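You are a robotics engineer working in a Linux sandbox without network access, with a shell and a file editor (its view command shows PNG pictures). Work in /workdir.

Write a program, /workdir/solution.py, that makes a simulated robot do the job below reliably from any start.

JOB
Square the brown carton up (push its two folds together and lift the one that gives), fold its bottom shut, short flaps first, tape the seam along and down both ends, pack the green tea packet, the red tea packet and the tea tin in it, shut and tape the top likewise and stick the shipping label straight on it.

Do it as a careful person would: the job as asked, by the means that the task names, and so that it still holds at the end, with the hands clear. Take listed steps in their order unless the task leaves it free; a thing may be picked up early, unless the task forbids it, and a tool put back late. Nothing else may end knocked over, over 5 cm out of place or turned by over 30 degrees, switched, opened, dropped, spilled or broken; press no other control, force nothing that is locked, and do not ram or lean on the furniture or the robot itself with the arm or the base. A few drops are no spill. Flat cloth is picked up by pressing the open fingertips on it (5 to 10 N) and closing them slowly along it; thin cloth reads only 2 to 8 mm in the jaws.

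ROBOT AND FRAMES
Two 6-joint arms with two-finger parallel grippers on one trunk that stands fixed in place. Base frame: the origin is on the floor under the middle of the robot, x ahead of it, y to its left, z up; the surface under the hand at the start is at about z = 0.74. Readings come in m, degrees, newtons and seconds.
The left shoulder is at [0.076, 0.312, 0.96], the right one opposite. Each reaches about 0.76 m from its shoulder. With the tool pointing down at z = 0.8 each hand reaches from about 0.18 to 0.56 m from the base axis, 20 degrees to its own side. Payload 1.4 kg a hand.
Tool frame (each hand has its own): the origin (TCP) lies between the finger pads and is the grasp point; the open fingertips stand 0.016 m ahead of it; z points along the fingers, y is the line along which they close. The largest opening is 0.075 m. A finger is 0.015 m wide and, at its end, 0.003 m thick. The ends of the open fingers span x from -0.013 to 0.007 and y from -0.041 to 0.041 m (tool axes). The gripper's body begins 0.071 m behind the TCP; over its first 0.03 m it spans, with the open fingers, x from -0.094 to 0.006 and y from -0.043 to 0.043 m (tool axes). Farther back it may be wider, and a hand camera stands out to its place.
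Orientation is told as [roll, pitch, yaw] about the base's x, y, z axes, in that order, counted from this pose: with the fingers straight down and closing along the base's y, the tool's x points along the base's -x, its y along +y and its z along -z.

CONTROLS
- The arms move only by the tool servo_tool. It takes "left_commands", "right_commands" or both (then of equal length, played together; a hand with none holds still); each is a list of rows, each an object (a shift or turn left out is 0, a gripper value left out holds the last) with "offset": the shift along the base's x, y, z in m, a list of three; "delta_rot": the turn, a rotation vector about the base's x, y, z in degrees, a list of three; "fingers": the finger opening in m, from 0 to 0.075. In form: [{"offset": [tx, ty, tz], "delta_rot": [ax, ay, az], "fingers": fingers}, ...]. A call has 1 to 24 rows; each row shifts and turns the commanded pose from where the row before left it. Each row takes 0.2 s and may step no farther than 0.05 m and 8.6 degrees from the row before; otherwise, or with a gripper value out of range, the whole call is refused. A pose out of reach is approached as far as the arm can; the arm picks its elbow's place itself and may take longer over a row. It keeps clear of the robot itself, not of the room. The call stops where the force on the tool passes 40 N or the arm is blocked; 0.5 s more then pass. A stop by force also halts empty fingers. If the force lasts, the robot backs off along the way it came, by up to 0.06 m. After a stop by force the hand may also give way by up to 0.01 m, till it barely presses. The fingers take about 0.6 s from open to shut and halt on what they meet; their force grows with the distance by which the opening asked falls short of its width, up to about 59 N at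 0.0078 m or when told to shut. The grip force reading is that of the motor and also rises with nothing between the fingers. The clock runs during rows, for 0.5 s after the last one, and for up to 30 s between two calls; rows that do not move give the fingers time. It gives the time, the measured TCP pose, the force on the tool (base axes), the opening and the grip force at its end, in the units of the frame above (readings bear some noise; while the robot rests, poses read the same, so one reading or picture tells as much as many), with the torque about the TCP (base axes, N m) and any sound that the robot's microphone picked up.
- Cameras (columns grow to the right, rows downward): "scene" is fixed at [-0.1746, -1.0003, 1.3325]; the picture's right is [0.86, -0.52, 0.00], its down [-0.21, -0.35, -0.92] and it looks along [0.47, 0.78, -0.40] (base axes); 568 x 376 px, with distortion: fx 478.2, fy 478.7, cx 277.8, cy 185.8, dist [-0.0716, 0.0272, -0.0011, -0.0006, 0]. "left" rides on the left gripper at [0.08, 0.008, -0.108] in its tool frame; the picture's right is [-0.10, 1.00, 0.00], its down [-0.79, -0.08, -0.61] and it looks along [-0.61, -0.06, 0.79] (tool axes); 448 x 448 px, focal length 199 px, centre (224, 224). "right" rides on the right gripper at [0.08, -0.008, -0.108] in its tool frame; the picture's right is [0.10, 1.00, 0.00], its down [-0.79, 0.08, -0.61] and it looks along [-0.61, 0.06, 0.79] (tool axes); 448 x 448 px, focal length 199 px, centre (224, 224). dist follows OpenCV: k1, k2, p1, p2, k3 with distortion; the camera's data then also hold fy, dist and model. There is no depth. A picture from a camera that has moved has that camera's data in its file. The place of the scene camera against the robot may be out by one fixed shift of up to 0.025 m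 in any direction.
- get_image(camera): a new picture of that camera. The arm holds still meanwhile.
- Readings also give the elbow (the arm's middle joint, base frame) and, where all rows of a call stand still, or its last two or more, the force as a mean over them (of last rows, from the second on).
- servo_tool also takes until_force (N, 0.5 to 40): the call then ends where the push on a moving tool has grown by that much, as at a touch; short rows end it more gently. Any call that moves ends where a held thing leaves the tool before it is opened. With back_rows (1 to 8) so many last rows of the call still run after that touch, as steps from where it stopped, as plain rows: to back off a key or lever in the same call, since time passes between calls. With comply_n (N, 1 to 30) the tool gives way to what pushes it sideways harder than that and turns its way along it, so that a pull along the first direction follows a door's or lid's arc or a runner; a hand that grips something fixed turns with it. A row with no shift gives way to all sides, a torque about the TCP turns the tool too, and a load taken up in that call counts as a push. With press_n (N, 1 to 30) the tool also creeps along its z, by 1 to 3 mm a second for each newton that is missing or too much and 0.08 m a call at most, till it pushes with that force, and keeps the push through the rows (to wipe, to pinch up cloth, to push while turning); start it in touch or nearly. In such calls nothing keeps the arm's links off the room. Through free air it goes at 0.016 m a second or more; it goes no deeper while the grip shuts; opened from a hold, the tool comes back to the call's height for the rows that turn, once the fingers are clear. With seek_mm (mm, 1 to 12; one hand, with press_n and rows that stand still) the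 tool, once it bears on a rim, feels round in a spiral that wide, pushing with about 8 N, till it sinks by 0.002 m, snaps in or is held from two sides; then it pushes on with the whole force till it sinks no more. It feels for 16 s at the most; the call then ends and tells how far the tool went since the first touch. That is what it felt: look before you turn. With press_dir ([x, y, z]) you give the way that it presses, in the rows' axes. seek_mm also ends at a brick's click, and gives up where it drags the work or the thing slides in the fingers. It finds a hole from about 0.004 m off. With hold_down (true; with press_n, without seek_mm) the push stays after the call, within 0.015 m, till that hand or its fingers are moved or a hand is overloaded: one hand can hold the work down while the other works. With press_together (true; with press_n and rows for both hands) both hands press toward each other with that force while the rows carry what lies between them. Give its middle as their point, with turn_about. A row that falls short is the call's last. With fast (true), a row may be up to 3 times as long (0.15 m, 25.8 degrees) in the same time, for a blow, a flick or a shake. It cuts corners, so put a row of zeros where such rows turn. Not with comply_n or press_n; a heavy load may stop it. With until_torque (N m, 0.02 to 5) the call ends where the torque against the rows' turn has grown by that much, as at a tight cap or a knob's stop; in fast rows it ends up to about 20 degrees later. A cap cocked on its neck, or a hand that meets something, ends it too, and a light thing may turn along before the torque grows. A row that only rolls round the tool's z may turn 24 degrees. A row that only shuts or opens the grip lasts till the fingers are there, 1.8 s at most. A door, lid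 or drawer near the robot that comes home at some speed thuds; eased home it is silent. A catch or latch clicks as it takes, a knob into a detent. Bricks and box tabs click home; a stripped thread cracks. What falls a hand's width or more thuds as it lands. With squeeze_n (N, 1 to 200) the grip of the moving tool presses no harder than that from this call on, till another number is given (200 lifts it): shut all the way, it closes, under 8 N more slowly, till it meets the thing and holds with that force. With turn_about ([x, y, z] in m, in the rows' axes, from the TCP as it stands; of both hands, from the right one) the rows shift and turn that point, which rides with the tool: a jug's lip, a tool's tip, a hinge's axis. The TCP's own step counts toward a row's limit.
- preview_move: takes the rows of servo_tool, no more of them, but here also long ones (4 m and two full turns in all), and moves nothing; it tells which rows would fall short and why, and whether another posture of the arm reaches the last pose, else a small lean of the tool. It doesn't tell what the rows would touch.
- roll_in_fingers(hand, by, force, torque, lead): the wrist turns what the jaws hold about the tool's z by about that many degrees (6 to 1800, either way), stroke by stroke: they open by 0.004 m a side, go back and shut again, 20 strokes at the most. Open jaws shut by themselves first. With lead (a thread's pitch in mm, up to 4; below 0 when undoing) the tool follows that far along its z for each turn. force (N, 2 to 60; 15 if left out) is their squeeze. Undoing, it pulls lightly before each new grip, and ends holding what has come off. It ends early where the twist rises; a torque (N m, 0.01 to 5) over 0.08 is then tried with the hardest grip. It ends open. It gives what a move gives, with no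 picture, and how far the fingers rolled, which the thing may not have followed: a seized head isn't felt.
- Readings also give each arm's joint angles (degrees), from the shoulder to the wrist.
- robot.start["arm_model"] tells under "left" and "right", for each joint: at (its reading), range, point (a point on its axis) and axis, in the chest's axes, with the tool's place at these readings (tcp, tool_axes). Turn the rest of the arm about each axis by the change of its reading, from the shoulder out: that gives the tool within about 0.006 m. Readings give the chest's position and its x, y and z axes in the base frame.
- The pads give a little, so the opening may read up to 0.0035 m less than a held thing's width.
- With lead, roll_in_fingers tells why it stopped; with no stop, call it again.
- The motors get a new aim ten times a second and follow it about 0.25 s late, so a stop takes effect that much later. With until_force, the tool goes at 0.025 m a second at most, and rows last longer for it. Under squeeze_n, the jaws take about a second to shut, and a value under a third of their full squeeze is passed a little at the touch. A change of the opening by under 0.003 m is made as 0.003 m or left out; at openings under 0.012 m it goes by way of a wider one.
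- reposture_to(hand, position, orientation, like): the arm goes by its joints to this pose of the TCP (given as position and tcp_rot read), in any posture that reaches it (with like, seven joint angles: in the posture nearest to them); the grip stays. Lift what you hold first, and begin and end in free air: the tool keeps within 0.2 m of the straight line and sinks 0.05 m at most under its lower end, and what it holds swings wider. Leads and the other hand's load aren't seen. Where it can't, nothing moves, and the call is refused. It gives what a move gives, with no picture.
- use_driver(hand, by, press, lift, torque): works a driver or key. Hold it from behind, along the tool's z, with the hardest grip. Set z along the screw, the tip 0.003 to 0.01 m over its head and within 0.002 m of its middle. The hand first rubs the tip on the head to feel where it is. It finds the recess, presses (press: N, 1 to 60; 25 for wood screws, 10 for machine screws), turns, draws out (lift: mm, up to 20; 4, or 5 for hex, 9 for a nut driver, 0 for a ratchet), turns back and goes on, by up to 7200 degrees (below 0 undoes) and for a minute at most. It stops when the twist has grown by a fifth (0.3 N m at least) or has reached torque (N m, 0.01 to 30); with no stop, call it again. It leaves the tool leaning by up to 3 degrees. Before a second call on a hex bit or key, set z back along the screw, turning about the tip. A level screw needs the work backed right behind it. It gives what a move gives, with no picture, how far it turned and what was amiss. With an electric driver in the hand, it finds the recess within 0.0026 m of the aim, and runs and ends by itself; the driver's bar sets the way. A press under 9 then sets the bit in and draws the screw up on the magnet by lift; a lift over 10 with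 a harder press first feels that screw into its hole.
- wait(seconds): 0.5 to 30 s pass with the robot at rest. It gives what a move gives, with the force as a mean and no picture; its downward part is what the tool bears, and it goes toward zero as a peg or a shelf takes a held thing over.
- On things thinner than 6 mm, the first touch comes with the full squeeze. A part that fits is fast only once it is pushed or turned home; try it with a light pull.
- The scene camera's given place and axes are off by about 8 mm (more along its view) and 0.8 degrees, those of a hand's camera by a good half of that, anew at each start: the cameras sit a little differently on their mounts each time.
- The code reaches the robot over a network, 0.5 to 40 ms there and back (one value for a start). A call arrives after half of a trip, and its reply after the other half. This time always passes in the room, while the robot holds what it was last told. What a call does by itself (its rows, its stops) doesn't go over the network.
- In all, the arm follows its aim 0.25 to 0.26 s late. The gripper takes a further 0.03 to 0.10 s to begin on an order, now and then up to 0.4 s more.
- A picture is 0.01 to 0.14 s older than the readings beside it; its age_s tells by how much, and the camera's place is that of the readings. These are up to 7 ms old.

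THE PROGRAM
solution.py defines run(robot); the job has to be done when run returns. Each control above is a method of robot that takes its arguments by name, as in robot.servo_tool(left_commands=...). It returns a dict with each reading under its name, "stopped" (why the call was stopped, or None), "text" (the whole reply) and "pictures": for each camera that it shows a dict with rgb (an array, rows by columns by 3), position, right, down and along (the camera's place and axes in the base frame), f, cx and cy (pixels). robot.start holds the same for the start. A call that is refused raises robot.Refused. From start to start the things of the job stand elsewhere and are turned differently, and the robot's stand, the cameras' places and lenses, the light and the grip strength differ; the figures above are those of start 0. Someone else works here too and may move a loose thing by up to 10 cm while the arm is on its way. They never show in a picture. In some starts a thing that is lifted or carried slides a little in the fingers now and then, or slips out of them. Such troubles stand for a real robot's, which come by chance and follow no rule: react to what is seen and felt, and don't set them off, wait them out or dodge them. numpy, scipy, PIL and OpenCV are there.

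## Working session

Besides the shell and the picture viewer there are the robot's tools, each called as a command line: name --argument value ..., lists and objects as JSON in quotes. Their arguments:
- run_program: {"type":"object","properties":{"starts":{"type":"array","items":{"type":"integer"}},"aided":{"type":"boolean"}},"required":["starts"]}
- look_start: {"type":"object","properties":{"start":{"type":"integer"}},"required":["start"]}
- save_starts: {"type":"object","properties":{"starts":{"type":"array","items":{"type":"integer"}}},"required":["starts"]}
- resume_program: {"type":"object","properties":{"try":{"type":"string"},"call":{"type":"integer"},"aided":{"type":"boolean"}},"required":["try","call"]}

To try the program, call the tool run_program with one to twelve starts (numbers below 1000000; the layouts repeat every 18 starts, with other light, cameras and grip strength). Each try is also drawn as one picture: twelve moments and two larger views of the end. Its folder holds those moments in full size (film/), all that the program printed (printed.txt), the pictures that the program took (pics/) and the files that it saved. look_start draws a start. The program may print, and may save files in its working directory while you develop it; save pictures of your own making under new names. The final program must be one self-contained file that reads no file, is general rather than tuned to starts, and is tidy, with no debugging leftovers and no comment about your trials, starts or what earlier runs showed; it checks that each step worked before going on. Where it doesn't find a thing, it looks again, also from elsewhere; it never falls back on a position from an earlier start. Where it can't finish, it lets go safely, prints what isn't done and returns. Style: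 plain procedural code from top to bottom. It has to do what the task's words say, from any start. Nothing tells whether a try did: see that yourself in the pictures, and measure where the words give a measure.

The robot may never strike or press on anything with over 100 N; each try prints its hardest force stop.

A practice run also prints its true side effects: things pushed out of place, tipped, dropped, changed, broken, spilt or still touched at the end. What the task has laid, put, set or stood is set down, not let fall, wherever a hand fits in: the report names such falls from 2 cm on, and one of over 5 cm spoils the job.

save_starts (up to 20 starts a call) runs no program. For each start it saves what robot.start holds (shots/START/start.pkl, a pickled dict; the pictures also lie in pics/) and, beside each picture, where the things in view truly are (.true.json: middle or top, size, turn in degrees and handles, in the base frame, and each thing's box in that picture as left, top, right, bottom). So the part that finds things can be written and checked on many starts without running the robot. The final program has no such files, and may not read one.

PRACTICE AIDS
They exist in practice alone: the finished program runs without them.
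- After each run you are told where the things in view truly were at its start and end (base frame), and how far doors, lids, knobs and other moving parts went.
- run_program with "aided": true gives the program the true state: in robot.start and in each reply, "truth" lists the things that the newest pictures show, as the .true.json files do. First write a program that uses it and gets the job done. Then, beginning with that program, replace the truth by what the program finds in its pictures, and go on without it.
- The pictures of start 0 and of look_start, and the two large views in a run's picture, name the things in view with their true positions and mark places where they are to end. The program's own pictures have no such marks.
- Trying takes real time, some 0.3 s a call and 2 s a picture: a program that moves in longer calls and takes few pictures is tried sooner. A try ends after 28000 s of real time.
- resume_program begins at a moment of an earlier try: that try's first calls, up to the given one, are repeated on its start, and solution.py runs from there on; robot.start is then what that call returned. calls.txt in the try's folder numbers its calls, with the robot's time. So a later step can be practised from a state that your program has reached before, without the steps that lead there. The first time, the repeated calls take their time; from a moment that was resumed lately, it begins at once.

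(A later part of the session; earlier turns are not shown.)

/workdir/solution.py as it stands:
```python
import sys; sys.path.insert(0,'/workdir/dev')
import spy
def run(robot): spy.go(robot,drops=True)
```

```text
truly, at the end (base frame, m): brown carton middle [0.482, -0.176, 0.792], turned -57.0 degrees; shipping label middle [0.439, -0.204, 0.845], turned -148.0 degrees; brown carton back top flap middle [0.388, -0.243, 0.843], turned to 90.1 degrees (shut 90.0, open 0.0); brown carton right top flap middle [0.455, -0.278, 0.839], turned to 89.9 degrees (shut 90.0, open 0.0); brown carton back wall middle [0.356, -0.263, 0.792], turned to 91.9 degrees (shut 90.0, open 0.0); brown carton front top flap middle [0.45, -0.197, 0.843], turned to 90.2 degrees (shut 90.0, open 0.0); brown carton left top flap middle [0.383, -0.161, 0.839], turned to 89.9 degrees (shut 90.0, open 0.0); brown carton right wall middle [0.477, -0.31, 0.792], turned to 88.1 degrees (shut 90.0, open 0.0); tea towel middle [0.479, 0.396, 0.768], its own corners [[0.487, 0.495, 0.749], [0.587, 0.452, 0.745], [0.543, 0.396, 0.775], [0.363, 0.404, 0.745]], 17% lying open; brown carton back bottom flap middle [0.388, -0.243, 0.742], turned to 90.0 degrees (shut 90.0, open 0.0); washing tub middle [0.496, 0.415, 0.77], turned -90.0 degrees; brown carton left wall middle [0.361, -0.13, 0.792], turned to 88.1 degrees (shut 90.0, open 0.0); red tape gun middle [0.482, -0.493, 0.777], turned 9.0 degrees; parts board middle [0.504, -0.5, 0.744], turned -86.0 degrees; parts board middle [0.482, 0.151, 0.744], turned -90.0 degrees
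truly, parts that move: brown carton left bottom flap turns from 90 (shut) to 0 (open) degrees: 0 at the start, 0 to 135.4 on the way, 89.7 at the end; brown carton front bottom flap turns from 90 (shut) to 0 (open) degrees: 0 at the start, -1 to 90.5 on the way, 90 at the end; brown carton left wall turns from 90 (shut) to 0 (open) degrees: 2 at the start, 2 to 135.1 on the way, 88.1 at the end; brown carton back bottom flap turns from 90 (shut) to 0 (open) degrees: 0 at the start, -4.6 to 90.3 on the way, 90 at the end; brown carton right bottom flap turns from 90 (shut) to 0 (open) degrees: -0 at the start, -0 to 133.6 on the way, 89.7 at the end; brown carton left top flap turns from 90 (shut) to 0 (open) degrees: 0 at the start, 0 to 120.9 on the way, 89.9 at the end; brown carton back wall turns from 90 (shut) to 0 (open) degrees: 178 at the start, 45 to 178 on the way, 91.9 at the end; brown carton front top flap turns from 90 (shut) to 0 (open) degrees: 0 at the start, -5.5 to 90.3 on the way, 90.2 at the end
Could not pack the green tea packet: the green tea packet slipped out of the fingers.
Could not pack the red tea packet: the red tea packet slipped out of the fingers.
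Could not pack the tea tin: the tea tin slipped out of the fingers.

start 132: the program ran to its end; ended at 1508 s after 1005 calls; force stops 0; side effects: none; picture: runs/081_start132/film.png
truly, at the start (base frame, m): brown carton middle [0.396, -0.252, 0.742], turned -99.0 degrees; tea packet middle [0.332, 0.091, 0.768], turned -89.0 degrees; brown carton inside top [0.352, -0.246, 0.818], turned -99.0 degrees; tea packet middle [0.336, -0.07, 0.768], turned -89.0 degrees; tea tin middle [0.334, 0.01, 0.768], turned -89.0 degrees; shipping label middle [0.504, 0.015, 0.823], turned -89.0 degrees; brown carton left bottom flap middle [0.316, -0.21, 0.748], turned to 0.0 degrees (shut 90.0, open 0.0); brown carton front bottom flap middle [0.308, -0.239, 0.742], turned to 0.0 degrees (shut 90.0, open 0.0); parts board middle [0.434, 0.013, 0.744], turned -89.0 degrees; brown carton left wall middle [0.4, -0.223, 0.748], turned to 2.0 degrees (shut 90.0, open 0.0); brown carton back bottom flap middle [0.285, -0.387, 0.751], turned to 0.0 degrees (shut 90.0, open 0.0); brown carton back wall middle [0.373, -0.401, 0.751], turned to 178.0 degrees (shut 90.0, open 0.0); brown carton left top flap middle [0.484, -0.236, 0.748], turned to 0.0 degrees (shut 90.0, open 0.0); label feeder middle [0.53, 0.015, 0.785], turned -89.0 degrees; brown carton front top flap middle [0.484, -0.266, 0.742], turned to 0.0 degrees (shut 90.0, open 0.0); tea towel middle [0.429, 0.246, 0.768], its own corners [[0.437, 0.345, 0.749], [0.537, 0.302, 0.745], [0.493, 0.246, 0.775], [0.313, 0.254, 0.745]], 17% lying open
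truly, at the end (base frame, m): brown carton middle [0.492, -0.204, 0.792], turned -59.0 degrees; shipping label middle [0.456, -0.232, 0.845], turned -150.0 degrees; brown carton back top flap middle [0.397, -0.269, 0.843], turned to 90.3 degrees (shut 90.0, open 0.0); brown carton right top flap middle [0.462, -0.306, 0.839], turned to 90.0 degrees (shut 90.0, open 0.0); brown carton back wall middle [0.364, -0.288, 0.792], turned to 92.5 degrees (shut 90.0, open 0.0); brown carton left top flap middle [0.394, -0.186, 0.839], turned to 90.0 degrees (shut 90.0, open 0.0); brown carton front top flap middle [0.46, -0.224, 0.843], turned to 90.3 degrees (shut 90.0, open 0.0); brown carton right wall middle [0.483, -0.338, 0.792], turned to 87.5 degrees (shut 90.0, open 0.0); tea towel middle [0.429, 0.246, 0.768], its own corners [[0.437, 0.345, 0.749], [0.537, 0.302, 0.745], [0.493, 0.246, 0.775], [0.313, 0.254, 0.745]], 17% lying open; washing tub middle [0.446, 0.265, 0.77], turned -90.0 degrees; brown carton left wall middle [0.373, -0.155, 0.792], turned to 87.5 degrees (shut 90.0, open 0.0); red tape gun middle [0.439, -0.625, 0.777], turned 3.0 degrees
truly, parts that move: brown carton left bottom flap turns from 90 (shut) to 0 (open) degrees: 0 at the start, 0 to 134.5 on the way, 89.7 at the end; brown carton front bottom flap turns from 90 (shut) to 0 (open) degrees: 0 at the start, -0.1 to 90.6 on the way, 90 at the end; brown carton left wall turns from 90 (shut) to 0 (open) degrees: 2 at the start, 2 to 135.1 on the way, 87.5 at the end; brown carton back bottom flap turns from 90 (shut) to 0 (open) degrees: 0 at the start, -3.4 to 90.3 on the way, 90 at the end; brown carton back wall turns from 90 (shut) to 0 (open) degrees: 178 at the start, 45 to 178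 on the way, 92.5 at the end; brown carton left top flap turns from 90 (shut) to 0 (open) degrees: 0 at the start, -2.3 to 132.1 on the way, 90 at the end; brown carton front top flap turns from 90 (shut) to 0 (open) degrees: 0 at the start, -3.2 to 90.3 on the way, 90.3 at the end; brown carton back top flap turns from 90 (shut) to 0 (open) degrees: 0 at the start, -2.6 to 90.3 on the way, 90.3 at the end
Could not pack the green tea packet: the green tea packet slipped out of the fingers.
Could not pack the red tea packet: the red tea packet slipped out of the fingers.
Could not pack the tea tin: the tea tin slipped out of the fingers.

start 133: the program ran to its end; ended at 1398 s after 901 calls; force stops 3, the hardest at 51 N; side effects: order carton left top is still touched; order camomile was dropped, not set down; tea tin was let fall 8 cm into its place; picture: runs/081_start133/film.png
truly, at the start (base frame, m): brown carton middle [0.418, -0.145, 0.742], turned -108.0 degrees; tea packet middle [0.29, 0.197, 0.768], turned -90.0 degrees; brown carton inside top [0.376, -0.132, 0.818], turned -108.0 degrees; tea packet middle [0.29, 0.035, 0.768], turned -90.0 degrees; tea tin middle [0.29, 0.116, 0.768], turned -90.0 degrees; shipping label middle [0.46, 0.116, 0.823], turned -90.0 degrees; brown carton left bottom flap middle [0.347, -0.091, 0.748], turned to 0.0 degrees (shut 90.0, open 0.0); brown carton front bottom flap middle [0.334, -0.118, 0.742], turned to 0.0 degrees (shut 90.0, open 0.0); parts board middle [0.39, 0.116, 0.744], turned -90.0 degrees; label feeder middle [0.486, 0.116, 0.785], turned -90.0 degrees; brown carton left wall middle [0.428, -0.116, 0.748], turned to 2.0 degrees (shut 90.0, open 0.0); tea towel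 middle [0.379, 0.346, 0.768], its own corners [[0.387, 0.445, 0.749], [0.487, 0.402, 0.745], [0.443, 0.346, 0.775], [0.263, 0.354, 0.745]], 17% lying open; brown carton back bottom flap middle [0.288, -0.261, 0.751], turned to 0.0 degrees (shut 90.0, open 0.0); washing tub middle [0.396, 0.365, 0.77], turned -90.0 degrees; brown carton back wall middle [0.373, -0.288, 0.751], turned to 178.0 degrees (shut 90.0, open 0.0); brown carton left top flap middle [0.508, -0.142, 0.748], turned to 0.0 degrees (shut 90.0, open 0.0)
truly, at the end (base frame, m): brown carton middle [0.448, -0.133, 0.792], turned -88.0 degrees; tea packet middle [0.409, -0.189, 0.767], turned -174.0 degrees; brown carton inside top [0.371, -0.136, 0.748], turned -88.0 degrees; tea packet middle [0.409, -0.093, 0.767], turned 7.0 degrees; shipping label middle [0.46, 0.116, 0.823], turned -90.0 degrees; brown carton left top flap middle [0.366, -0.034, 0.877], turned to 2.3 degrees (shut 90.0, open 0.0); brown carton right top flap middle [0.376, -0.245, 0.877], turned to 1.5 degrees (shut 90.0, open 0.0); brown carton left wall middle [0.366, -0.033, 0.792], turned to 87.7 degrees (shut 90.0, open 0.0); brown carton right wall middle [0.375, -0.246, 0.792], turned to 87.7 degrees (shut 90.0, open 0.0); brown carton front top flap middle [0.444, -0.133, 0.881], turned to 5.7 degrees (shut 90.0, open 0.0); brown carton back top flap middle [0.289, -0.146, 0.881], turned to -8.1 degrees (shut 90.0, open 0.0); brown carton left bottom flap middle [0.369, -0.071, 0.745], turned to 89.7 degrees (shut 90.0, open 0.0); brown carton right bottom flap middle [0.372, -0.208, 0.745], turned to 89.7 degrees (shut 90.0, open 0.0); brown carton back wall middle [0.294, -0.146, 0.792], turned to 92.3 degrees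 (shut 90.0, open 0.0); brown carton front bottom flap middle [0.409, -0.135, 0.742], turned to 90.0 degrees (shut 90.0, open 0.0); brown carton back bottom flap middle [0.332, -0.144, 0.742], turned to 90.0 degrees (shut 90.0, open 0.0)
truly, parts that move: brown carton left bottom flap turns from 90 (shut) to 0 (open) degrees: 0 at the start, 0 to 136.5 on the way, 89.7 at the end; brown carton front bottom flap turns from 90 (shut) to 0 (open) degrees: 0 at the start, 0 to 90.5 on the way, 90 at the end; brown carton left wall turns from 90 (shut) to 0 (open) degrees: 2 at the start, 2 to 135 on the way, 87.7 at the end; brown carton back bottom flap turns from 90 (shut) to 0 (open) degrees: 0 at the start, -3 to 90.3 on the way, 90 at the end; brown carton back wall turns from 90 (shut) to 0 (open) degrees: 178 at the start, 45 to 178 on the way, 92.3 at the end; brown carton left top flap turns from 90 (shut) to 0 (open) degrees: 0 at the start, -21 to 8.2 on the way, 2.3 at the end; brown carton front top flap turns from 90 (shut) to 0 (open) degrees: 0 at the start, -2.5 to 17 on the way, 5.7 at the end; brown carton back top flap turns from 90 (shut) to 0 (open) degrees: 0 at the start, -21 to 3.6 on the way, -8.1 at the end
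Could not square the carton up: the arm was stopped: stopped in row 12 (right hand): the force on the tool passed its limit at 42 N (the readings are from after the stop); the commanded pose is now the measured one.
Could not pack the green tea packet: the green tea packet slipped out of the fingers.
Could not pack the red tea packet: the red tea packet slipped out of the fingers.
Could not pack the tea tin: the tea tin slipped out of the fingers.
Could not pack the tea tin: the arm was stopped: a row fell short.
Could not fold the short top flaps: a flap stands up again.
Could not fold the short top flaps: the arm was stopped: stopped in row 2 (right hand): the force on the tool passed its limit at 51 N (the readings are from after the stop); the commanded pose is now the measured one.
Could not fold the short top flaps: the arm was stopped: stopped in row 2 (right hand): the force on the tool passed its limit at 46 N (the readings are from after the stop); the commanded pose is now the measured one.

start 134: the program ran to its end; ended at 1652 s after 1100 calls; force stops 0; side effects: none; picture: runs/081_start134/film.png
truly, at the start (base frame, m): brown carton middle [0.443, -0.127, 0.742], turned -95.0 degrees; tea packet middle [0.396, 0.246, 0.768], turned -90.0 degrees; brown carton inside top [0.398, -0.123, 0.818], turned -95.0 degrees; tea packet middle [0.396, 0.084, 0.768], turned -90.0 degrees; tea tin middle [0.396, 0.165, 0.768], turned -90.0 degrees; shipping label middle [0.566, 0.165, 0.823], turned -90.0 degrees; brown carton left bottom flap middle [0.361, -0.089, 0.748], turned to 0.0 degrees (shut 90.0, open 0.0); brown carton front bottom flap middle [0.354, -0.119, 0.742], turned to 0.0 degrees (shut 90.0, open 0.0);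 brown carton left wall middle [0.446, -0.097, 0.748], turned to 2.0 degrees (shut 90.0, open 0.0); parts board middle [0.496, 0.165, 0.744], turned -90.0 degrees; brown carton back bottom flap middle [0.34, -0.268, 0.751], turned to 0.0 degrees (shut 90.0, open 0.0); brown carton right bottom flap middle [0.341, -0.298, 0.744], turned to -0.0 degrees (shut 90.0, open 0.0); brown carton back wall middle [0.429, -0.276, 0.751], turned to 178.0 degrees (shut 90.0, open 0.0); brown carton left top flap middle [0.53, -0.105, 0.748], turned to 0.0 degrees (shut 90.0, open 0.0); label feeder middle [0.592, 0.165, 0.785], turned -90.0 degrees; brown carton front top flap middle [0.531, -0.135, 0.742], turned to 0.0 degrees (shut 90.0, open 0.0)
truly, at the end (base frame, m): brown carton middle [0.49, -0.179, 0.792], turned -56.0 degrees; shipping label middle [0.448, -0.213, 0.845], turned -145.0 degrees; brown carton back top flap middle [0.398, -0.248, 0.843], turned to 90.1 degrees (shut 90.0, open 0.0); brown carton right top flap middle [0.465, -0.282, 0.839], turned to 90.0 degrees (shut 90.0, open 0.0); brown carton back wall middle [0.366, -0.27, 0.792], turned to 92.2 degrees (shut 90.0, open 0.0); brown carton left top flap middle [0.391, -0.167, 0.839], turned to 90.0 degrees (shut 90.0, open 0.0); brown carton front top flap middle [0.458, -0.2, 0.843], turned to 90.3 degrees (shut 90.0, open 0.0); brown carton right wall middle [0.488, -0.313, 0.792], turned to 87.8 degrees (shut 90.0, open 0.0); brown carton left wall middle [0.368, -0.136, 0.792], turned to 87.8 degrees (shut 90.0, open 0.0); tea towel middle [0.48, 0.398, 0.768], its own corners [[0.488, 0.497, 0.749], [0.587, 0.453, 0.745], [0.543, 0.397, 0.775], [0.363, 0.406, 0.745]], 17% lying open; red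 tape gun middle [0.492, -0.501, 0.777], turned 4.0 degrees; washing tub middle [0.496, 0.417, 0.77], turned -90.0 degrees; parts board middle [0.499, -0.498, 0.744], turned -87.0 degrees
truly, parts that move: brown carton left bottom flap turns from 90 (shut) to 0 (open) degrees: 0 at the start, 0 to 134.3 on the way, 89.7 at the end; brown carton front bottom flap turns from 90 (shut) to 0 (open) degrees: 0 at the start, -1.9 to 90.3 on the way, 90 at the end; brown carton left wall turns from 90 (shut) to 0 (open) degrees: 2 at the start, 2 to 135.1 on the way, 87.8 at the end; brown carton back bottom flap turns from 90 (shut) to 0 (open) degrees: 0 at the start, -3.8 to 90.3 on the way, 90 at the end; brown carton right bottom flap turns from 90 (shut) to 0 (open) degrees: -0 at the start, -0 to 132.6 on the way, 89.7 at the end; brown carton back wall turns from 90 (shut) to 0 (open) degrees: 178 at the start, 45 to 178 on the way, 92.2 at the end; brown carton left top flap turns from 90 (shut) to 0 (open) degrees: 0 at the start, -1.4 to 132.1 on the way, 90 at the end; brown carton front top flap turns from 90 (shut) to 0 (open) degrees: 0 at the start, -3.3 to 90.4 on the way, 90.3 at the end
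Could not pack the green tea packet: the green tea packet slipped out of the fingers.
Could not pack the green tea packet: the fingers missed the green tea packet.
Could not pack the red tea packet: the red tea packet slipped out of the fingers.
Could not pack the tea tin: the tea tin slipped out of the fingers.
Could not pack the tea tin: the tea tin slipped out of the fingers.

start 136: the program ran to its end; ended at 1004 s after 645 calls; force stops 1, the hardest at 42 N; side effects: none; picture: runs/081_start136/film.png
truly, at the start (base frame, m): tea packet middle [0.332, 0.192, 0.768], turned -93.0 degrees; brown carton inside top [0.418, -0.137, 0.818], turned -106.0 degrees; tea packet middle [0.323, 0.03, 0.768], turned -93.0 degrees; tea tin middle [0.328, 0.111, 0.768], turned -93.0 degrees; shipping label middle [0.497, 0.101, 0.823], turned -93.0 degrees; parts board middle [0.427, 0.105, 0.744], turned -93.0 degrees; brown carton left bottom flap middle [0.387, -0.097, 0.748], turned to 0.0 degrees (shut 90.0, open 0.0); brown carton front bottom flap middle [0.375, -0.125, 0.742], turned to 0.0 degrees (shut 90.0, open 0.0); label feeder middle [0.523, 0.1, 0.785], turned -93.0 degrees; brown carton back bottom flap middle [0.335, -0.269, 0.751], turned to 0.0 degrees (shut 90.0, open 0.0); tea towel middle [0.429, 0.346, 0.768], its own corners [[0.437, 0.445, 0.749], [0.537, 0.403, 0.745], [0.493, 0.346, 0.775], [0.313, 0.354, 0.745]], 17% lying open; brown carton left wall middle [0.469, -0.12, 0.748], turned to 2.0 degrees (shut 90.0, open 0.0); brown carton right bottom flap middle [0.33, -0.299, 0.744], turned to -0.0 degrees (shut 90.0, open 0.0); washing tub middle [0.446, 0.365, 0.77], turned -90.0 degrees; brown carton back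 wall middle [0.42, -0.293, 0.751], turned to 178.0 degrees (shut 90.0, open 0.0); brown carton right wall middle [0.412, -0.322, 0.744], turned to 2.0 degrees (shut 90.0, open 0.0)
truly, at the end (base frame, m): brown carton middle [0.527, -0.282, 0.792], turned -77.0 degrees; tea packet middle [0.503, -0.341, 0.773], turned 104.0 degrees; tea packet middle [0.301, -0.129, 0.76], turned -99.0 degrees; tea tin middle [0.328, 0.111, 0.768], turned -93.0 degrees; shipping label middle [0.498, 0.103, 0.823], turned -93.0 degrees; brown carton left top flap middle [0.428, -0.198, 0.877], turned to 1.3 degrees (shut 90.0, open 0.0); brown carton back top flap middle [0.378, -0.322, 0.881], turned to -1.4 degrees (shut 90.0, open 0.0); brown carton left wall middle [0.428, -0.198, 0.792], turned to 88.0 degrees (shut 90.0, open 0.0); brown carton back wall middle [0.379, -0.322, 0.792], turned to 92.0 degrees (shut 90.0, open 0.0); brown carton front top flap middle [0.527, -0.282, 0.881], turned to 0.1 degrees (shut 90.0, open 0.0); brown carton back bottom flap middle [0.416, -0.313, 0.742], turned to 90.0 degrees (shut 90.0, open 0.0); brown carton right top flap middle [0.478, -0.406, 0.877], turned to -1.4 degrees (shut 90.0, open 0.0); brown carton right wall middle [0.477, -0.406, 0.792], turned to 88.0 degrees (shut 90.0, open 0.0); parts board middle [0.428, 0.106, 0.744], turned -93.0 degrees; label feeder middle [0.524, 0.101, 0.785], turned -93.0 degrees; red tape gun middle [0.439, -0.564, 0.777], turned 18.0 degrees
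truly, parts that move: brown carton left bottom flap turns from 90 (shut) to 0 (open) degrees: 0 at the start, 0 to 136.2 on the way, 89.8 at the end; brown carton front bottom flap turns from 90 (shut) to 0 (open) degrees: 0 at the start, 0 to 90.6 on the way, 90.1 at the end; brown carton back bottom flap turns from 90 (shut) to 0 (open) degrees: 0 at the start, -4.2 to 90.3 on the way, 90 at the end; brown carton left wall turns from 90 (shut) to 0 (open) degrees: 2 at the start, 2 to 135.1 on the way, 88 at the end; brown carton right bottom flap turns from 90 (shut) to 0 (open) degrees: -0 at the start, -0 to 133.7 on the way, 89.8 at the end; brown carton back wall turns from 90 (shut) to 0 (open) degrees: 178 at the start, 45 to 178 on the way, 92 at the end; brown carton right wall turns from 90 (shut) to 0 (open) degrees: 2 at the start, 2 to 135.1 on the way, 88 at the end; brown carton left top flap turns from 90 (shut) to 0 (open) degrees: 0 at the start, 0 to 5.1 on the way, 1.3 at the end
Could not pack the green tea packet: the green tea packet slipped out of the fingers.
Could not pack the red tea packet: the red tea packet slipped out of the fingers.
Could not pack the red tea packet: the fingers missed the red tea packet.
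Could not pack the red tea packet: the arm was stopped: stopped in row 2 (left hand): the force on the tool passed its limit at 42 N (the readings are from after the stop); the commanded pose is now the measured one.

start 139: the program ran to its end; ended at 1622 s after 1092 calls; force stops 0; side effects: none; picture: runs/081_start139/film.png
truly, at the start (base frame, m): brown carton middle [0.376, -0.195, 0.742], turned -90.0 degrees; tea packet middle [0.296, 0.146, 0.768], turned -90.0 degrees; brown carton inside top [0.331, -0.195, 0.818], turned -90.0 degrees; tea packet middle [0.296, -0.016, 0.768], turned -90.0 degrees; tea tin middle [0.296, 0.065, 0.768], turned -90.0 degrees; shipping label middle [0.466, 0.065, 0.823], turned -90.0 degrees; brown carton left wall middle [0.376, -0.165, 0.748], turned to 2.0 degrees (shut 90.0, open 0.0); brown carton left bottom flap middle [0.291, -0.165, 0.748], turned to 0.0 degrees (shut 90.0, open 0.0); brown carton front bottom flap middle [0.287, -0.195, 0.742], turned to 0.0 degrees (shut 90.0, open 0.0); parts board middle [0.396, 0.065, 0.744], turned -90.0 degrees; brown carton left top flap middle [0.461, -0.165, 0.748], turned to 0.0 degrees (shut 90.0, open 0.0); label feeder middle [0.492, 0.065, 0.785], turned -90.0 degrees; brown carton front top flap middle [0.465, -0.195, 0.742], turned to 0.0 degrees (shut 90.0, open 0.0); brown carton back wall middle [0.376, -0.345, 0.751], turned to 178.0 degrees (shut 90.0, open 0.0); brown carton back bottom flap middle [0.287, -0.345, 0.751], turned to 0.0 degrees (shut 90.0, open 0.0); brown carton right wall middle [0.376, -0.375, 0.744], turned to 2.0 degrees (shut 90.0, open 0.0)
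truly, at the end (base frame, m): brown carton middle [0.442, -0.187, 0.792], turned -58.0 degrees; shipping label middle [0.405, -0.213, 0.845], turned -149.0 degrees; brown carton back top flap middle [0.347, -0.253, 0.843], turned to 90.3 degrees (shut 90.0, open 0.0); brown carton right top flap middle [0.414, -0.289, 0.839], turned to 90.0 degrees (shut 90.0, open 0.0); brown carton front top flap middle [0.41, -0.207, 0.843], turned to 90.3 degrees (shut 90.0, open 0.0); brown carton back wall middle [0.315, -0.273, 0.792], turned to 92.0 degrees (shut 90.0, open 0.0); brown carton left top flap middle [0.343, -0.171, 0.839], turned to 90.0 degrees (shut 90.0, open 0.0); brown carton right wall middle [0.435, -0.32, 0.792], turned to 88.0 degrees (shut 90.0, open 0.0); tea towel middle [0.379, 0.296, 0.768], its own corners [[0.387, 0.395, 0.749], [0.487, 0.352, 0.745], [0.443, 0.296, 0.775], [0.263, 0.304, 0.745]], 17% lying open; washing tub middle [0.396, 0.315, 0.77], turned -90.0 degrees; brown carton left wall middle [0.321, -0.139, 0.792], turned to 88.0 degrees (shut 90.0, open 0.0); red tape gun middle [0.384, -0.594, 0.777], turned 6.0 degrees; parts board middle [0.396, -0.605, 0.744], turned -90.0 degrees
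truly, parts that move: brown carton left wall turns from 90 (shut) to 0 (open) degrees: 2 at the start, 2 to 135.1 on the way, 88 at the end; brown carton left bottom flap turns from 90 (shut) to 0 (open) degrees: 0 at the start, 0 to 135.5 on the way, 89.7 at the end; brown carton front bottom flap turns from 90 (shut) to 0 (open) degrees: 0 at the start, 0 to 90.7 on the way, 90 at the end; brown carton left top flap turns from 90 (shut) to 0 (open) degrees: 0 at the start, 0 to 131 on the way, 90 at the end; brown carton front top flap turns from 90 (shut) to 0 (open) degrees: 0 at the start, -2.4 to 90.3 on the way, 90.3 at the end; brown carton back wall turns from 90 (shut) to 0 (open) degrees: 178 at the start, 45 to 178 on the way, 92 at the end; brown carton back bottom flap turns from 90 (shut) to 0 (open) degrees: 0 at the start, -3.5 to 90.3 on the way, 90 at the end; brown carton right wall turns from 90 (shut) to 0 (open) degrees: 2 at the start, 2 to 135.1 on the way, 88 at the end
Could not pack the green tea packet: the green tea packet slipped out of the fingers.
Could not pack the red tea packet: the red tea packet slipped out of the fingers.
Could not pack the red tea packet: the fingers missed the red tea packet.
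Could not pack the tea tin: the tea tin slipped out of the fingers.
Could not tape the top: the tape gun slipped out of the fingers.

start 140: the program ran to its end; ended at 712 s after 442 calls; force stops 0; side effects: none; picture: runs/081_start140/film.png
truly, at the start (base frame, m): tea packet middle [0.445, 0.182, 0.768], turned -92.0 degrees; brown carton inside top [0.486, -0.147, 0.818], turned -87.0 degrees; tea packet middle [0.438, 0.02, 0.768], turned -92.0 degrees; tea tin middle [0.441, 0.101, 0.768], turned -92.0 degrees; shipping label middle [0.611, 0.095, 0.823], turned -92.0 degrees; brown carton left bottom flap middle [0.444, -0.119, 0.748], turned to 0.0 degrees (shut 90.0, open 0.0); brown carton front bottom flap middle [0.442, -0.149, 0.742], turned to 0.0 degrees (shut 90.0, open 0.0); brown carton back bottom flap middle [0.449, -0.299, 0.751], turned to 0.0 degrees (shut 90.0, open 0.0); brown carton left wall middle [0.529, -0.115, 0.748], turned to 2.0 degrees (shut 90.0, open 0.0); parts board middle [0.541, 0.097, 0.744], turned -92.0 degrees; brown carton right bottom flap middle [0.454, -0.329, 0.744], turned to -0.0 degrees (shut 90.0, open 0.0); brown carton back wall middle [0.538, -0.294, 0.751], turned to 178.0 degrees (shut 90.0, open 0.0); tea towel middle [0.529, 0.346, 0.768], its own corners [[0.537, 0.445, 0.749], [0.637, 0.402, 0.745], [0.593, 0.346, 0.775], [0.413, 0.354, 0.745]], 17% lying open; label feeder middle [0.637, 0.093, 0.785], turned -92.0 degrees; brown carton right wall middle [0.539, -0.325, 0.744], turned to 2.0 degrees (shut 90.0, open 0.0); brown carton left top flap middle [0.614, -0.111, 0.748], turned to 0.0 degrees (shut 90.0, open 0.0)
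truly, at the end (base frame, m): brown carton middle [0.374, -0.272, 0.866], turned -58.0 degrees; tea packet middle [0.445, 0.183, 0.768], turned -92.0 degrees; brown carton inside top [0.44, -0.232, 0.911], turned -58.0 degrees; tea packet middle [0.44, 0.04, 0.768], turned -90.0 degrees; tea tin middle [0.441, 0.102, 0.768], turned -92.0 degrees; shipping label middle [0.611, 0.095, 0.823], turned -92.0 degrees; brown carton right bottom flap middle [0.478, -0.291, 0.913], turned to 90.0 degrees (shut 90.0, open 0.0); brown carton left bottom flap middle [0.404, -0.176, 0.913], turned to 90.0 degrees (shut 90.0, open 0.0); brown carton left wall middle [0.385, -0.142, 0.866], turned to 88.4 degrees (shut 90.0, open 0.0); brown carton right wall middle [0.497, -0.324, 0.866], turned to 88.4 degrees (shut 90.0, open 0.0); brown carton front bottom flap middle [0.407, -0.252, 0.917], turned to 90.3 degrees (shut 90.0, open 0.0); brown carton back bottom flap middle [0.475, -0.215, 0.917], turned to 90.1 degrees (shut 90.0, open 0.0); brown carton left top flap middle [0.385, -0.142, 0.782], turned to -0.0 degrees (shut 90.0, open 0.0); brown carton right top flap middle [0.497, -0.325, 0.782], turned to 0.0 degrees (shut 90.0, open 0.0); brown carton front top flap middle [0.375, -0.272, 0.778], turned to 0.8 degrees (shut 90.0, open 0.0); red tape gun middle [0.52, -0.555, 0.777], turned 22.0 degrees
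truly, parts that move: brown carton left bottom flap turns from 90 (shut) to 0 (open) degrees: 0 at the start, 0 to 134 on the way, 90 at the end; brown carton front bottom flap turns from 90 (shut) to 0 (open) degrees: 0 at the start, 0 to 90.6 on the way, 90.3 at the end; brown carton back bottom flap turns from 90 (shut) to 0 (open) degrees: 0 at the start, -3.6 to 90.3 on the way, 90.1 at the end; brown carton left wall turns from 90 (shut) to 0 (open) degrees: 2 at the start, 2 to 135.1 on the way, 88.4 at the end; brown carton right bottom flap turns from 90 (shut) to 0 (open) degrees: -0 at the start, -0 to 134.4 on the way, 90 at the end; brown carton back wall turns from 90 (shut) to 0 (open) degrees: 178 at the start, 45 to 178 on the way, 91.6 at the end; brown carton right wall turns from 90 (shut) to 0 (open) degrees: 2 at the start, 2 to 135.1 on the way, 88.4 at the end; brown carton left top flap turns from 90 (shut) to 0 (open) degrees: 0 at the start, 0 to 0 on the way, -0 at the end
Could not turn the carton upright: the arm was stopped: a row fell short.
Could not turn the carton upright: the arm was stopped: a row fell short.
Could not turn the carton upright: the arm was stopped: a row fell short.
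```

```bash
cd /workdir; cp dev/main_080.py solution.py; awk '/step 7/,0' runs/081_start140/notes.txt | cut -c1-230; sed -n 1,110p src/7_fold.py
```

```text
[390 646s] === step 7 turn the carton upright
[394 647s]   look carton 0.4 slr 0.48 (441 -235 865) r180 p0 y122.5 w88.4 [90 90 90 90|0 0 0 0] TRUE (441 -233 866) r180 p-0 y121.6 w88.4 [90 90 90 90|1 nan -0 0] cpu2
[401 667s]   look carton 0.7 slr 0.43 (443 -232 865) r180 p0 y122.5 w88.6 [90 90 90 90|0 0 0 0] TRUE (441 -233 866) r180 p0 y121.6 w88.4 [90 90 90 90|1 nan -0 0] cpu1
[402 669s]   SHORT left hand : row 1 (row 1: the arm would meet the robot's body; short by 0.004 m and 0.0 degrees)
[403 670s]   SHORT left hand : row 1 (row 1: the arm would meet the robot's body; short by 0.023 m and 2.0 degrees)
[404 670s]   SHORT left hand : row 1 (row 1: the arm would meet the robot's body; short by 0.044 m and 4.0 degrees)
[405 671s]   SHORT left hand : row 1 (row 1: the arm would meet the robot's body; short by 0.033 m and 3.0 degrees)
[406 672s]   SHORT left hand : row 1 (row 1: the arm would meet the robot's body; short by 0.035 m and 3.0 degrees)
[406 672s] PRINT Could not turn the carton upright: the arm was stopped: a row fell short.
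[411 675s]   look carton 0.8 slr 0.46 (443 -232 865) r180 p0 y122.2 w88.5 [90 90 90 90|0 0 0 0] TRUE (441 -233 866) r180 p-0 y121.6 w88.4 [90 90 90 90|1 nan -0 0] cpu1
[417 685s]   look carton 0.7 slr 0.42 (442 -233 865) r180 p0 y122.4 w88.1 [90 90 90 90|0 0 0 0] TRUE (441 -233 866) r180 p0 y121.6 w88.4 [90 90 90 90|1 nan -0 0] cpu1
[418 687s]   SHORT left hand : row 2 (row 2: the arm would meet the robot's body; short by 0.012 m and 1.0 degrees)
[419 688s]   SHORT left hand : row 1 (row 1: the arm would meet the robot's body; short by 0.034 m and 3.0 degrees)
[420 688s]   SHORT left hand : row 1 (row 1: the arm would meet the robot's body; short by 0.028 m and 3.0 degrees)
[421 689s]   SHORT left hand : row 1 (row 1: the arm would meet the robot's body; short by 0.028 m and 3.0 degrees)
[422 690s]   SHORT left hand : row 1 (row 1: the arm would meet the robot's body; short by 0.026 m and 3.0 degrees)
[422 690s] PRINT Could not turn the carton upright: the arm was stopped: a row fell short.
[428 694s]   look carton 0.8 slr 0.45 (442 -232 865) r180 p0 y122.2 w88.7 [90 90 90 90|0 0 0 0] TRUE (441 -233 866) r180 p-0 y121.6 w88.4 [90 90 90 90|1 nan -0 0] cpu2
[434 704s]   look carton 0.7 slr 0.42 (442 -233 865) r180 p0 y122.3 w88.0 [90 90 90 90|0 0 0 0] TRUE (441 -233 866) r180 p0 y121.6 w88.4 [90 90 90 90|1 nan -0 0] cpu1
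[435 706s]   SHORT left hand : row 2 (row 2: the arm would meet the robot's body; short by 0.01 m and 1.0 degrees)
[436 706s]   SHORT left hand : row 1 (row 1: the arm would meet the robot's body; short by 0.031 m and 3.0 degrees)
[437 707s]   SHORT left hand : row 1 (row 1: the arm would meet the robot's body; short by 0.027 m and 2.0 degrees)
[438 708s]   SHORT left hand : row 1 (row 1: the arm would meet the robot's body; short by 0.027 m and 2.0 degrees)
[439 709s]   SHORT left hand : row 1 (row 1: the arm would meet the robot's body; short by 0.027 m and 2.0 degrees)
[439 709s] PRINT Could not turn the carton upright: the arm was stopped: a row fell short.
[441 712s] FAILED
[442 712s] end (441 -233 866) r180 p0 y121.6 w88.4 [90 90 90 90|1 nan -0 0]
# ---------------------------------------------------------------- turning and folding the carton

def pinching(state, hold, gap, push, lean, rise=0):
    """The shut fingertips of both hands are at the same point of the two short walls."""
    axes, moment = axes_of(state), dict(carton=state)
    for hand, side in SIDES.items():
        point = state[:3] + axes @ (hold + side * np.array([LENGTH / 2 + CARD / 2 + gap, -0.003, 0])) + rise * Z
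        moment[hand] = Aim(point, turn(lean * axes[:, 0]) @ pointing(90, state[YAW] - 90 - side * 35, 0), -side * push * axes[:, 0], 0)
    return moment


def carrying(goal, hold, push):
    """The moments of taking the carton to a new state.

    Held off its middle, it swings most of a quarter turn; rolling the hands to and fro then leaves it level."""
    start = S.things["carton"].copy()
    goal = np.r_[goal[:WALLS], start[WALLS:]]
    shares = np.linspace(0, 1, 7)[1:]
    states = [resting("carton", start + share * (goal - start)) for share in shares]
    first, last = (state[:3] + axes_of(state) @ hold for state in (start, goal))
    swings = goal[ROLL] != start[ROLL]
    top = np.r_[last[:2], max(state[2] + (axes_of(state) @ hold)[2] for state in states) + (0.015 if swings else 0.003)]
    moments = [pinching(start, hold, 0.05, 0, 45, 0.1)] + [pinching(start, hold, *touch, 35) for touch in ((0.018, 0), (0, 0.5), (0, push))]
    for share, state in zip(shares, states):
        state[:3] = first + share * (top - first) - axes_of(state) @ hold
        moments.append(pinching(state, hold, 0, push, 35))
    moments += [pinching(states[-1], hold, 0, push, lean) for lean in (80, 60, 65) if swings]
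    lean = 65 if swings else 35
    return moments + [pinching(goal, hold, 0, push, lean, 0.005 * swings), pinching(goal, hold, 0.025, 0, lean, 0.005 * swings),
                      pinching(goal, hold, 0.055, 0, 45, 0.08)]


def carry(goal, hold, push):
    leeway = ANY_WAY if goal[ROLL] == S.things["carton"][ROLL] else [15 * X, 15 * Y, 10 * Z]
    _, beside, touch, pinch, *way, down, loose, away = approach(lambda: carrying(goal, hold, push), dict.fromkeys(SIDES, leeway))
    move(beside)
    settle(*SIDES)
    for moments in filter(None, ([touch], [pinch], way[:2], way[2:4], way[4:6], way[6:7], way[7:])):
        move(*moments, step=0.008)
        along = axes_of(S.things["carton"])[:, 0]
        if sum(side * (S.aim[hand].point - where(hand)[0]) @ along for hand, side in SIDES.items()) > 0.012:
            raise Trouble("the carton slipped from between the hands")
        trim(SIDES, 0.6, along)
    move(down, step=0.006)
    move(loose, step=0.008)
    move(away)


def turn_over(roll, place, yaw):
    """Tumbles the carton away from the robot, quarter by quarter, till it has this roll."""
    for _ in range(6):
        state = S.things["carton"]
        latest = np.ceil(state[ROLL] / 90) * 90
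        look("carton", [placed(state, state[YAW], angle) for angle in (latest, latest - 90)])
        state, across = S.things["carton"], carton_axes()[2]
        if state[ROLL] == roll:
            return bring(place, yaw)
        if state[ROLL] == 90 and state[WALLS] < 72:
            square_up()
            continue
        hold = -0.035 * across if state[ROLL] % 180 else -0.05 * across - 0.011 * Z
        carry(placed(place, yaw, state[ROLL] + 90), hold @ axes_of(state), 5)
    raise Trouble("the carton does not turn over")


def astride(state, rise, opening=None):
    """Each hand's fingers reach down on both sides of a short bottom flap."""
    moment = dict(carton=state)
    for hand, flap in zip(SIDES, solids_of("carton", state)[7::3]):
        moment[hand] = Aim(flap.centre + (0.02 + rise) * Z, pointing(45, heading(flap.axes[:, 0]), 0), 0 * Z, opening)
    return moment


def straighten():
    """Takes the skewed standing carton by two flaps and bends it the other way, so that it springs back to square."""
    def plan():
        state, walls = S.things["carton"].copy(), S.things["carton"][WALLS]
        bent = [skewed(angle, 0.5) for angle in np.linspace(walls, walls + (90 - walls) / SET, 5)[1:]]
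        return ([astride(state, rise, 0.04) for rise in (0.075, 0.04, 0)] + [astride(state, 0, 0) for state in bent]
                + [astride(skewed(90, 0.5), 0), astride(skewed(90, 0.5), 0.07, 0.03)])

    _, near, down, *bending, square, away = approach(plan, dict.fromkeys(SIDES, [8 * Y]))
    move(near)
    settle(*SIDES)
    move(down, step=0.01)
    play({hand: [S.joints[hand]] * 6 for hand in SIDES}, dict.fromkeys(SIDES, [0] * 6))
    for moment in bending + bending[-1:] * 2:
        move(moment, step=0.008)
        trim(SIDES, 0.6)
    wait(15)
    S.bias = {hand: 0.3 * bias for hand, bias in S.bias.items()}
    move(square, step=0.008)
    play({hand: [S.joints[hand]] * 4 for hand in SIDES}, dict.fromkeys(SIDES, [0.03] * 4))
    move(away, step=0.015)


def bring(place, yaw):
    """Shifts the standing carton to a place and a turn, unless it is there."""
    for _ in range(6):
        look("carton")
        state = S.things["carton"]
        if abs(state[WALLS] - 90) > 6 and state[BOTTOM[:2]].max() < 15:
            straighten()
        elif np.any(np.abs(state[[0, 1, YAW]] - [*place[:2], yaw]) > [0.018, 0.018, 6]):
            carry(placed(place, yaw), 0.02 * Z @ axes_of(state), 4 if state[ROLL] == 180 else 6)
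        else:
            return
    raise Trouble("the carton does not go to its place")
```

```bash
cd /workdir && sed -n 20,190p src/1_base.py; awk -F'[][ ]' '$2>=394 && $2<=406' runs/081_start140/log.txt | grep -v " pic " | cut -c1-150; grep -h SHORT runs/07[89]_*/notes.txt runs/081_*/notes.txt | sed 's/.*SHORT//; s/row [0-9]*//g; s/short by.*//' | sort | uniq -c
```

```text
SIDES = {"left": 1, "right": -1}
OTHER = {"left": "right", "right": "left"}
OPEN = 0.075

S = SimpleNamespace()  # all that is known of the robot and the room

Solid = namedtuple("Solid", "centre axes half colour round", defaults=(None, False))
Aim = namedtuple("Aim", "point axes force opening", defaults=(0 * Z, None))


class Trouble(Exception):
    """A step did not work."""


# ---------------------------------------------------------------- geometry

def unit(vector):
    return vector / np.linalg.norm(vector, axis=-1, keepdims=True)


def turn(vector):
    """The matrices of rotation vectors."""
    vector = np.radians(vector)
    angle = np.linalg.norm(vector, axis=-1)[..., None, None] / np.pi
    skew = np.cross(EYE, vector[..., None, :])
    return EYE + np.sinc(angle) * skew + np.sinc(angle / 2) ** 2 / 2 * skew @ skew


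def turn_between(start, end):
    """The rotation vectors that take one set of axes to another."""
    return Rotation.from_matrix(end @ np.swapaxes(start, -1, -2)).as_rotvec(degrees=True)


def apply(axes, vector):
    return (axes @ np.asarray(vector)[..., None])[..., 0]


def swing(first, second, angle):
    """The direction that lies `angle` from `first`, toward `second`."""
    return np.cos(np.radians(angle)) * first + np.sin(np.radians(angle)) * second


def heading(vector):
    return np.degrees(np.arctan2(vector[..., 1], vector[..., 0]))


def wrap(angle, period=360):
    return (angle + period / 2) % period - period / 2


def pointing(tilt, toward, roll):
    """Tool axes whose fingers lean from straight down toward a heading."""
    return turn(np.multiply.outer(toward, Z)) @ turn(np.multiply.outer(180 - tilt, Y)) @ turn(np.multiply.outer(roll, Z))


def leaning(along, sideways, ahead, twist):
    """Tool axes that point down and close along a direction, then lean toward it, lean ahead and twist."""
    return turn((heading(along) - 90 + twist) * Z) @ turn((180 - ahead) * Y) @ turn(-sideways * X)


def box(low, high, colour=None):
    low, high = np.array(low, float), np.array(high, float)
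    return Solid((low + high) / 2, EYE, tuple((high - low) / 2), colour)


def corners(solids):
    signs = np.array([(x, y, z) for x in (-1, 1) for y in (-1, 1) for z in (-1, 1)])
    return np.vstack([s.centre + (signs * s.half) @ s.axes.T for s in solids])


def clearance(balls, solids):
    """How far each ball (x, y, z, radius) is from the nearest solid."""
    least = np.full(balls.shape[:-1], 1.0)
    for s in solids:
        beyond = np.abs((balls[..., :3] - s.centre) @ s.axes) - s.half
        if s.round:
            beyond[..., 0] = np.linalg.norm(beyond[..., :2] + s.half[0], axis=-1) - s.half[0]
            beyond[..., 1] = -1
        least = np.minimum(least, np.linalg.norm(np.maximum(beyond, 0), axis=-1) + np.minimum(beyond.max(-1), 0))
    return least - balls[..., 3]


def ball_gap(first, second):
    apart = np.linalg.norm(first[..., :, None, :3] - second[..., None, :, :3], axis=-1)
    return (apart - first[..., :, None, 3] - second[..., None, :, 3]).min((-1, -2), initial=1)


# ---------------------------------------------------------------- the arms

FEET = {"left": np.array([0.06, 0.3, 0.96]), "right": np.array([0.06, -0.3, 0.96])}
SHOULDER, UPPER_ARM, FOREARM, WRIST, HAND, CRANK, ELBOW_BEND = 0.02, 0.264, 0.2523, 0.074, 0.1663, 0.044, 13.77
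FOREARM_OFFSET = 0.06  # how far the forearm passes by the elbow
LOWEST = np.array([-148, -88, 25, -88, 2, -118])
HIGHEST = np.array([173, 118, 175, 88, 178, 118])
STIFFNESS = np.array([300, 330, 200, 20, 13, 9])  # N m per radian
FRICTION_LAG = np.array([0.05, 0.15, 0.15, 0.6, 0.7, 0.7])
FINGERTIP = np.array([-0.002, 0, 0.016])

# The calibration holds for each arm the errors of its joints (6), of its foot's place (3) and
# lean (2) and of its camera's place (3) and turn (3); then those of the scene camera (3 + 3).
SLOTS = {"left": slice(0, 17), "right": slice(17, 34), "scene": slice(34, 40)}
ARM_DOUBT = [1, 1.2, 1.2, 2.5, 2.5, 2.5] + [0.004] * 3 + [0.4] * 2 + [0.006] * 3 + [0.3] * 3
CALIBRATION_DOUBT = np.array(ARM_DOUBT * 2 + [0.012] * 3 + [0.6] * 3)
NOMINAL = np.zeros(17)


def arm(hand, joints, errors=None):
    """The shoulder, elbow, forearm end and wrist, the TCP and the tool axes at joint readings."""
    errors = S.calibration[SLOTS[hand]] if errors is None else errors
    yaw, lift, elbow, pitch, side, roll = np.moveaxis(joints + errors[:6], -1, 0)[..., None]
    lean = turn([errors[9], errors[10], 0])
    out, left, up = swing(X, Y, yaw) @ lean.T, swing(Y, -X, yaw) @ lean.T, lean[:, 2]
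    pitch = lift + elbow + pitch
    points = [FEET[hand] + errors[6:9] + SHOULDER * out]
    for length, angle in ((UPPER_ARM, lift), (FOREARM, lift + elbow - ELBOW_BEND), (WRIST, pitch)):
        points.append(points[-1] + length * swing(up, out, angle))
    x, y, z = swing(out, -up, pitch), swing(swing(up, out, pitch), left, side), swing(-left, swing(up, out, pitch), side)
    x, y = swing(x, y, roll), swing(y, -x, roll)
    return points, points[-1] + HAND * z + CRANK * x, np.stack([x, y, z], -1)


def solve(hand, tcp, axes, errors=None):
    """The joint readings for tool poses, and the degrees left to the nearest joint limit."""
    errors = S.calibration[SLOTS[hand]] if errors is None else errors
    lean = turn([errors[9], errors[10], 0])
    x, z = axes[..., 0] @ lean, axes[..., 2] @ lean
    wrist = (tcp - FEET[hand] - errors[6:9]) @ lean - HAND * z - CRANK * x
    yaw = heading(wrist)
    out, left = swing(X, Y, yaw[..., None]), swing(Y, -X, yaw[..., None])
    pitch = np.arctan2((z * out).sum(-1), z[..., 2]) % (2 * np.pi)
    reach = (wrist * out).sum(-1) - SHOULDER - WRIST * np.sin(pitch)
    rise = wrist[..., 2] - WRIST * np.cos(pitch)
    stretch = (reach ** 2 + rise ** 2 - UPPER_ARM ** 2 - FOREARM ** 2) / (2 * UPPER_ARM * FOREARM)
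    bend = np.arccos(np.clip(stretch, -1, 1))
    lift = np.degrees(np.arctan2(reach, rise) - np.arctan2(FOREARM * np.sin(bend), UPPER_ARM + FOREARM * np.cos(bend)))
    elbow, pitch = np.degrees(bend) + ELBOW_BEND, np.degrees(pitch)
    unrolled = swing(out, -Z, pitch[..., None])
    roll = np.degrees(np.arctan2((np.cross(unrolled, x) * z).sum(-1), (unrolled * x).sum(-1)))
    side = np.degrees(np.arccos(np.clip(-(z * left).sum(-1), -1, 1)))
    joints = np.stack([yaw, lift, elbow, pitch - lift - elbow, side, roll], -1) - errors[:6]
    spare = np.minimum(joints - LOWEST, HIGHEST - joints).min(-1) - 100 * np.maximum(stretch - 1, 0)
    return joints, spare


def tool_at(hand, joints):
    """The working point and axes: those of the fingertips, or of what the hand carries."""
    _, tcp, axes = arm(hand, joints)
    point, frame = S.tool[hand]
    return tcp + axes @ point, axes @ frame


def joints_for(hand, points, axes):
    point, frame = S.tool[hand]
    return solve(hand, points - axes @ frame.T @ point, axes @ frame.T)


def reading(hand):
    axes = Rotation.from_euler("xyz", S.reply[hand + "_tcp_rot"], degrees=True).as_matrix() * [-1, 1, -1]
    return np.array(S.reply[hand + "_position"]), axes


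def read_joints(hand):
    return solve(hand, *reading(hand), NOMINAL)[0]


def where(hand):
    return tool_at(hand, read_joints(hand))


# An arm's balls: first the fingers' ends, then the rest of the hand with the wrist's motor, its load, and last the links.
TIP_BALLS, HAND_BALLS, LINK_BALLS = 6, 24, 12
[394 647s] ##   look carton 0.4 slr 0.48 (441 -235 865) r180 p0 y122.5 w88.4 [90 90 90 90|0 0 0 0] TRUE (441 -233 866) r180 p-0 y121.6 w88.4 [90 90 90
[395 657s] _over/carry/approach/travel/follow l e=[ 0  0 -2]/0 F=[0 0 2] g0 (441 -233 866) r180 p-0 y121.6 w88.4 [90 90 90 90|1 1 -0 nan]
[396 662s] _over/carry/approach/travel/follow r e=[-76  47  56]/82 F=[-3  2  0] g0 (441 -233 866) r180 p-0 y121.6 w88.4 [90 90 90 90|1 nan -0 0]
[397 666s] _over/carry/approach/travel/follow r e=[ 4 -3  1]/1 F=[-6  3 -2] g0 (441 -233 866) r180 p-0 y121.6 w88.4 [90 90 90 90|nan nan -0 0]
[398 667s] turn_over/carry/approach/look/wait (441 -233 866) r180 p-0 y121.6 w88.4 [90 90 90 90|nan nan -0 0]
[401 667s] ##   look carton 0.7 slr 0.43 (443 -232 865) r180 p0 y122.5 w88.6 [90 90 90 90|0 0 0 0] TRUE (441 -233 866) r180 p0 y121.6 w88.4 [90 90 90 
[402 669s] ##   SHORT left hand : row 1 (row 1: the arm would meet the robot's body; short by 0.004 m and 0.0 degrees)
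[402 669s] <lambda>/turn_over/carry/move l e=[-17  22  80]/8 F=[0 0 2] g0 r e=[ 11 -26  78]/9 F=[ 4 -4 -1] g0 (441 -233 866) r180 p0 y121.6 w88.4 [90 
[403 670s] ##   SHORT left hand : row 1 (row 1: the arm would meet the robot's body; short by 0.023 m and 2.0 degrees)
[403 670s] <lambda>/turn_over/carry/move l e=[-16  20  82]/8 F=[-1  0  2] g0 r e=[  7 -19  57]/7 F=[ 4 -4  0] g0 (441 -233 866) r180 p0 y121.6 w88.4 [
[404 670s] ##   SHORT left hand : row 1 (row 1: the arm would meet the robot's body; short by 0.044 m and 4.0 degrees)
[404 670s] <lambda>/turn_over/carry/move l e=[-16  20  82]/8 F=[1 0 2] g0 r e=[  4 -13  38]/5 F=[ 4 -2 -2] g0 (441 -233 866) r180 p0 y121.6 w88.4 [90 
[405 671s] ##   SHORT left hand : row 1 (row 1: the arm would meet the robot's body; short by 0.033 m and 3.0 degrees)
[405 671s] <lambda>/turn_over/carry/move l e=[-16  20  82]/8 F=[1 0 2] g0 r e=[  4 -11  29]/3 F=[ 4 -2 -1] g0 (441 -233 866) r180 p0 y121.6 w88.4 [90 
[406 672s] ##   SHORT left hand : row 1 (row 1: the arm would meet the robot's body; short by 0.035 m and 3.0 degrees)
[406 672s] <lambda>/turn_over/carry/move l e=[-16  20  82]/8 F=[0 0 1] g0 r e=[ 4 -9 24]/3 F=[ 4 -4 -1] g0 (441 -233 866) r180 p0 y121.6 w88.4 [90 90 
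[406 672s] ## PRINT Could not turn the carton upright: the arm was stopped: a row fell short.
     22  left hand :  (: the arm would meet the robot's body; 
      1  right hand :  (: joint 4 at its end (1 is at the shoulder); 
      1  right hand :  (: the arm can't take that pose from this posture; 
     10  right hand :  (: the arm would meet the robot's body; 
```

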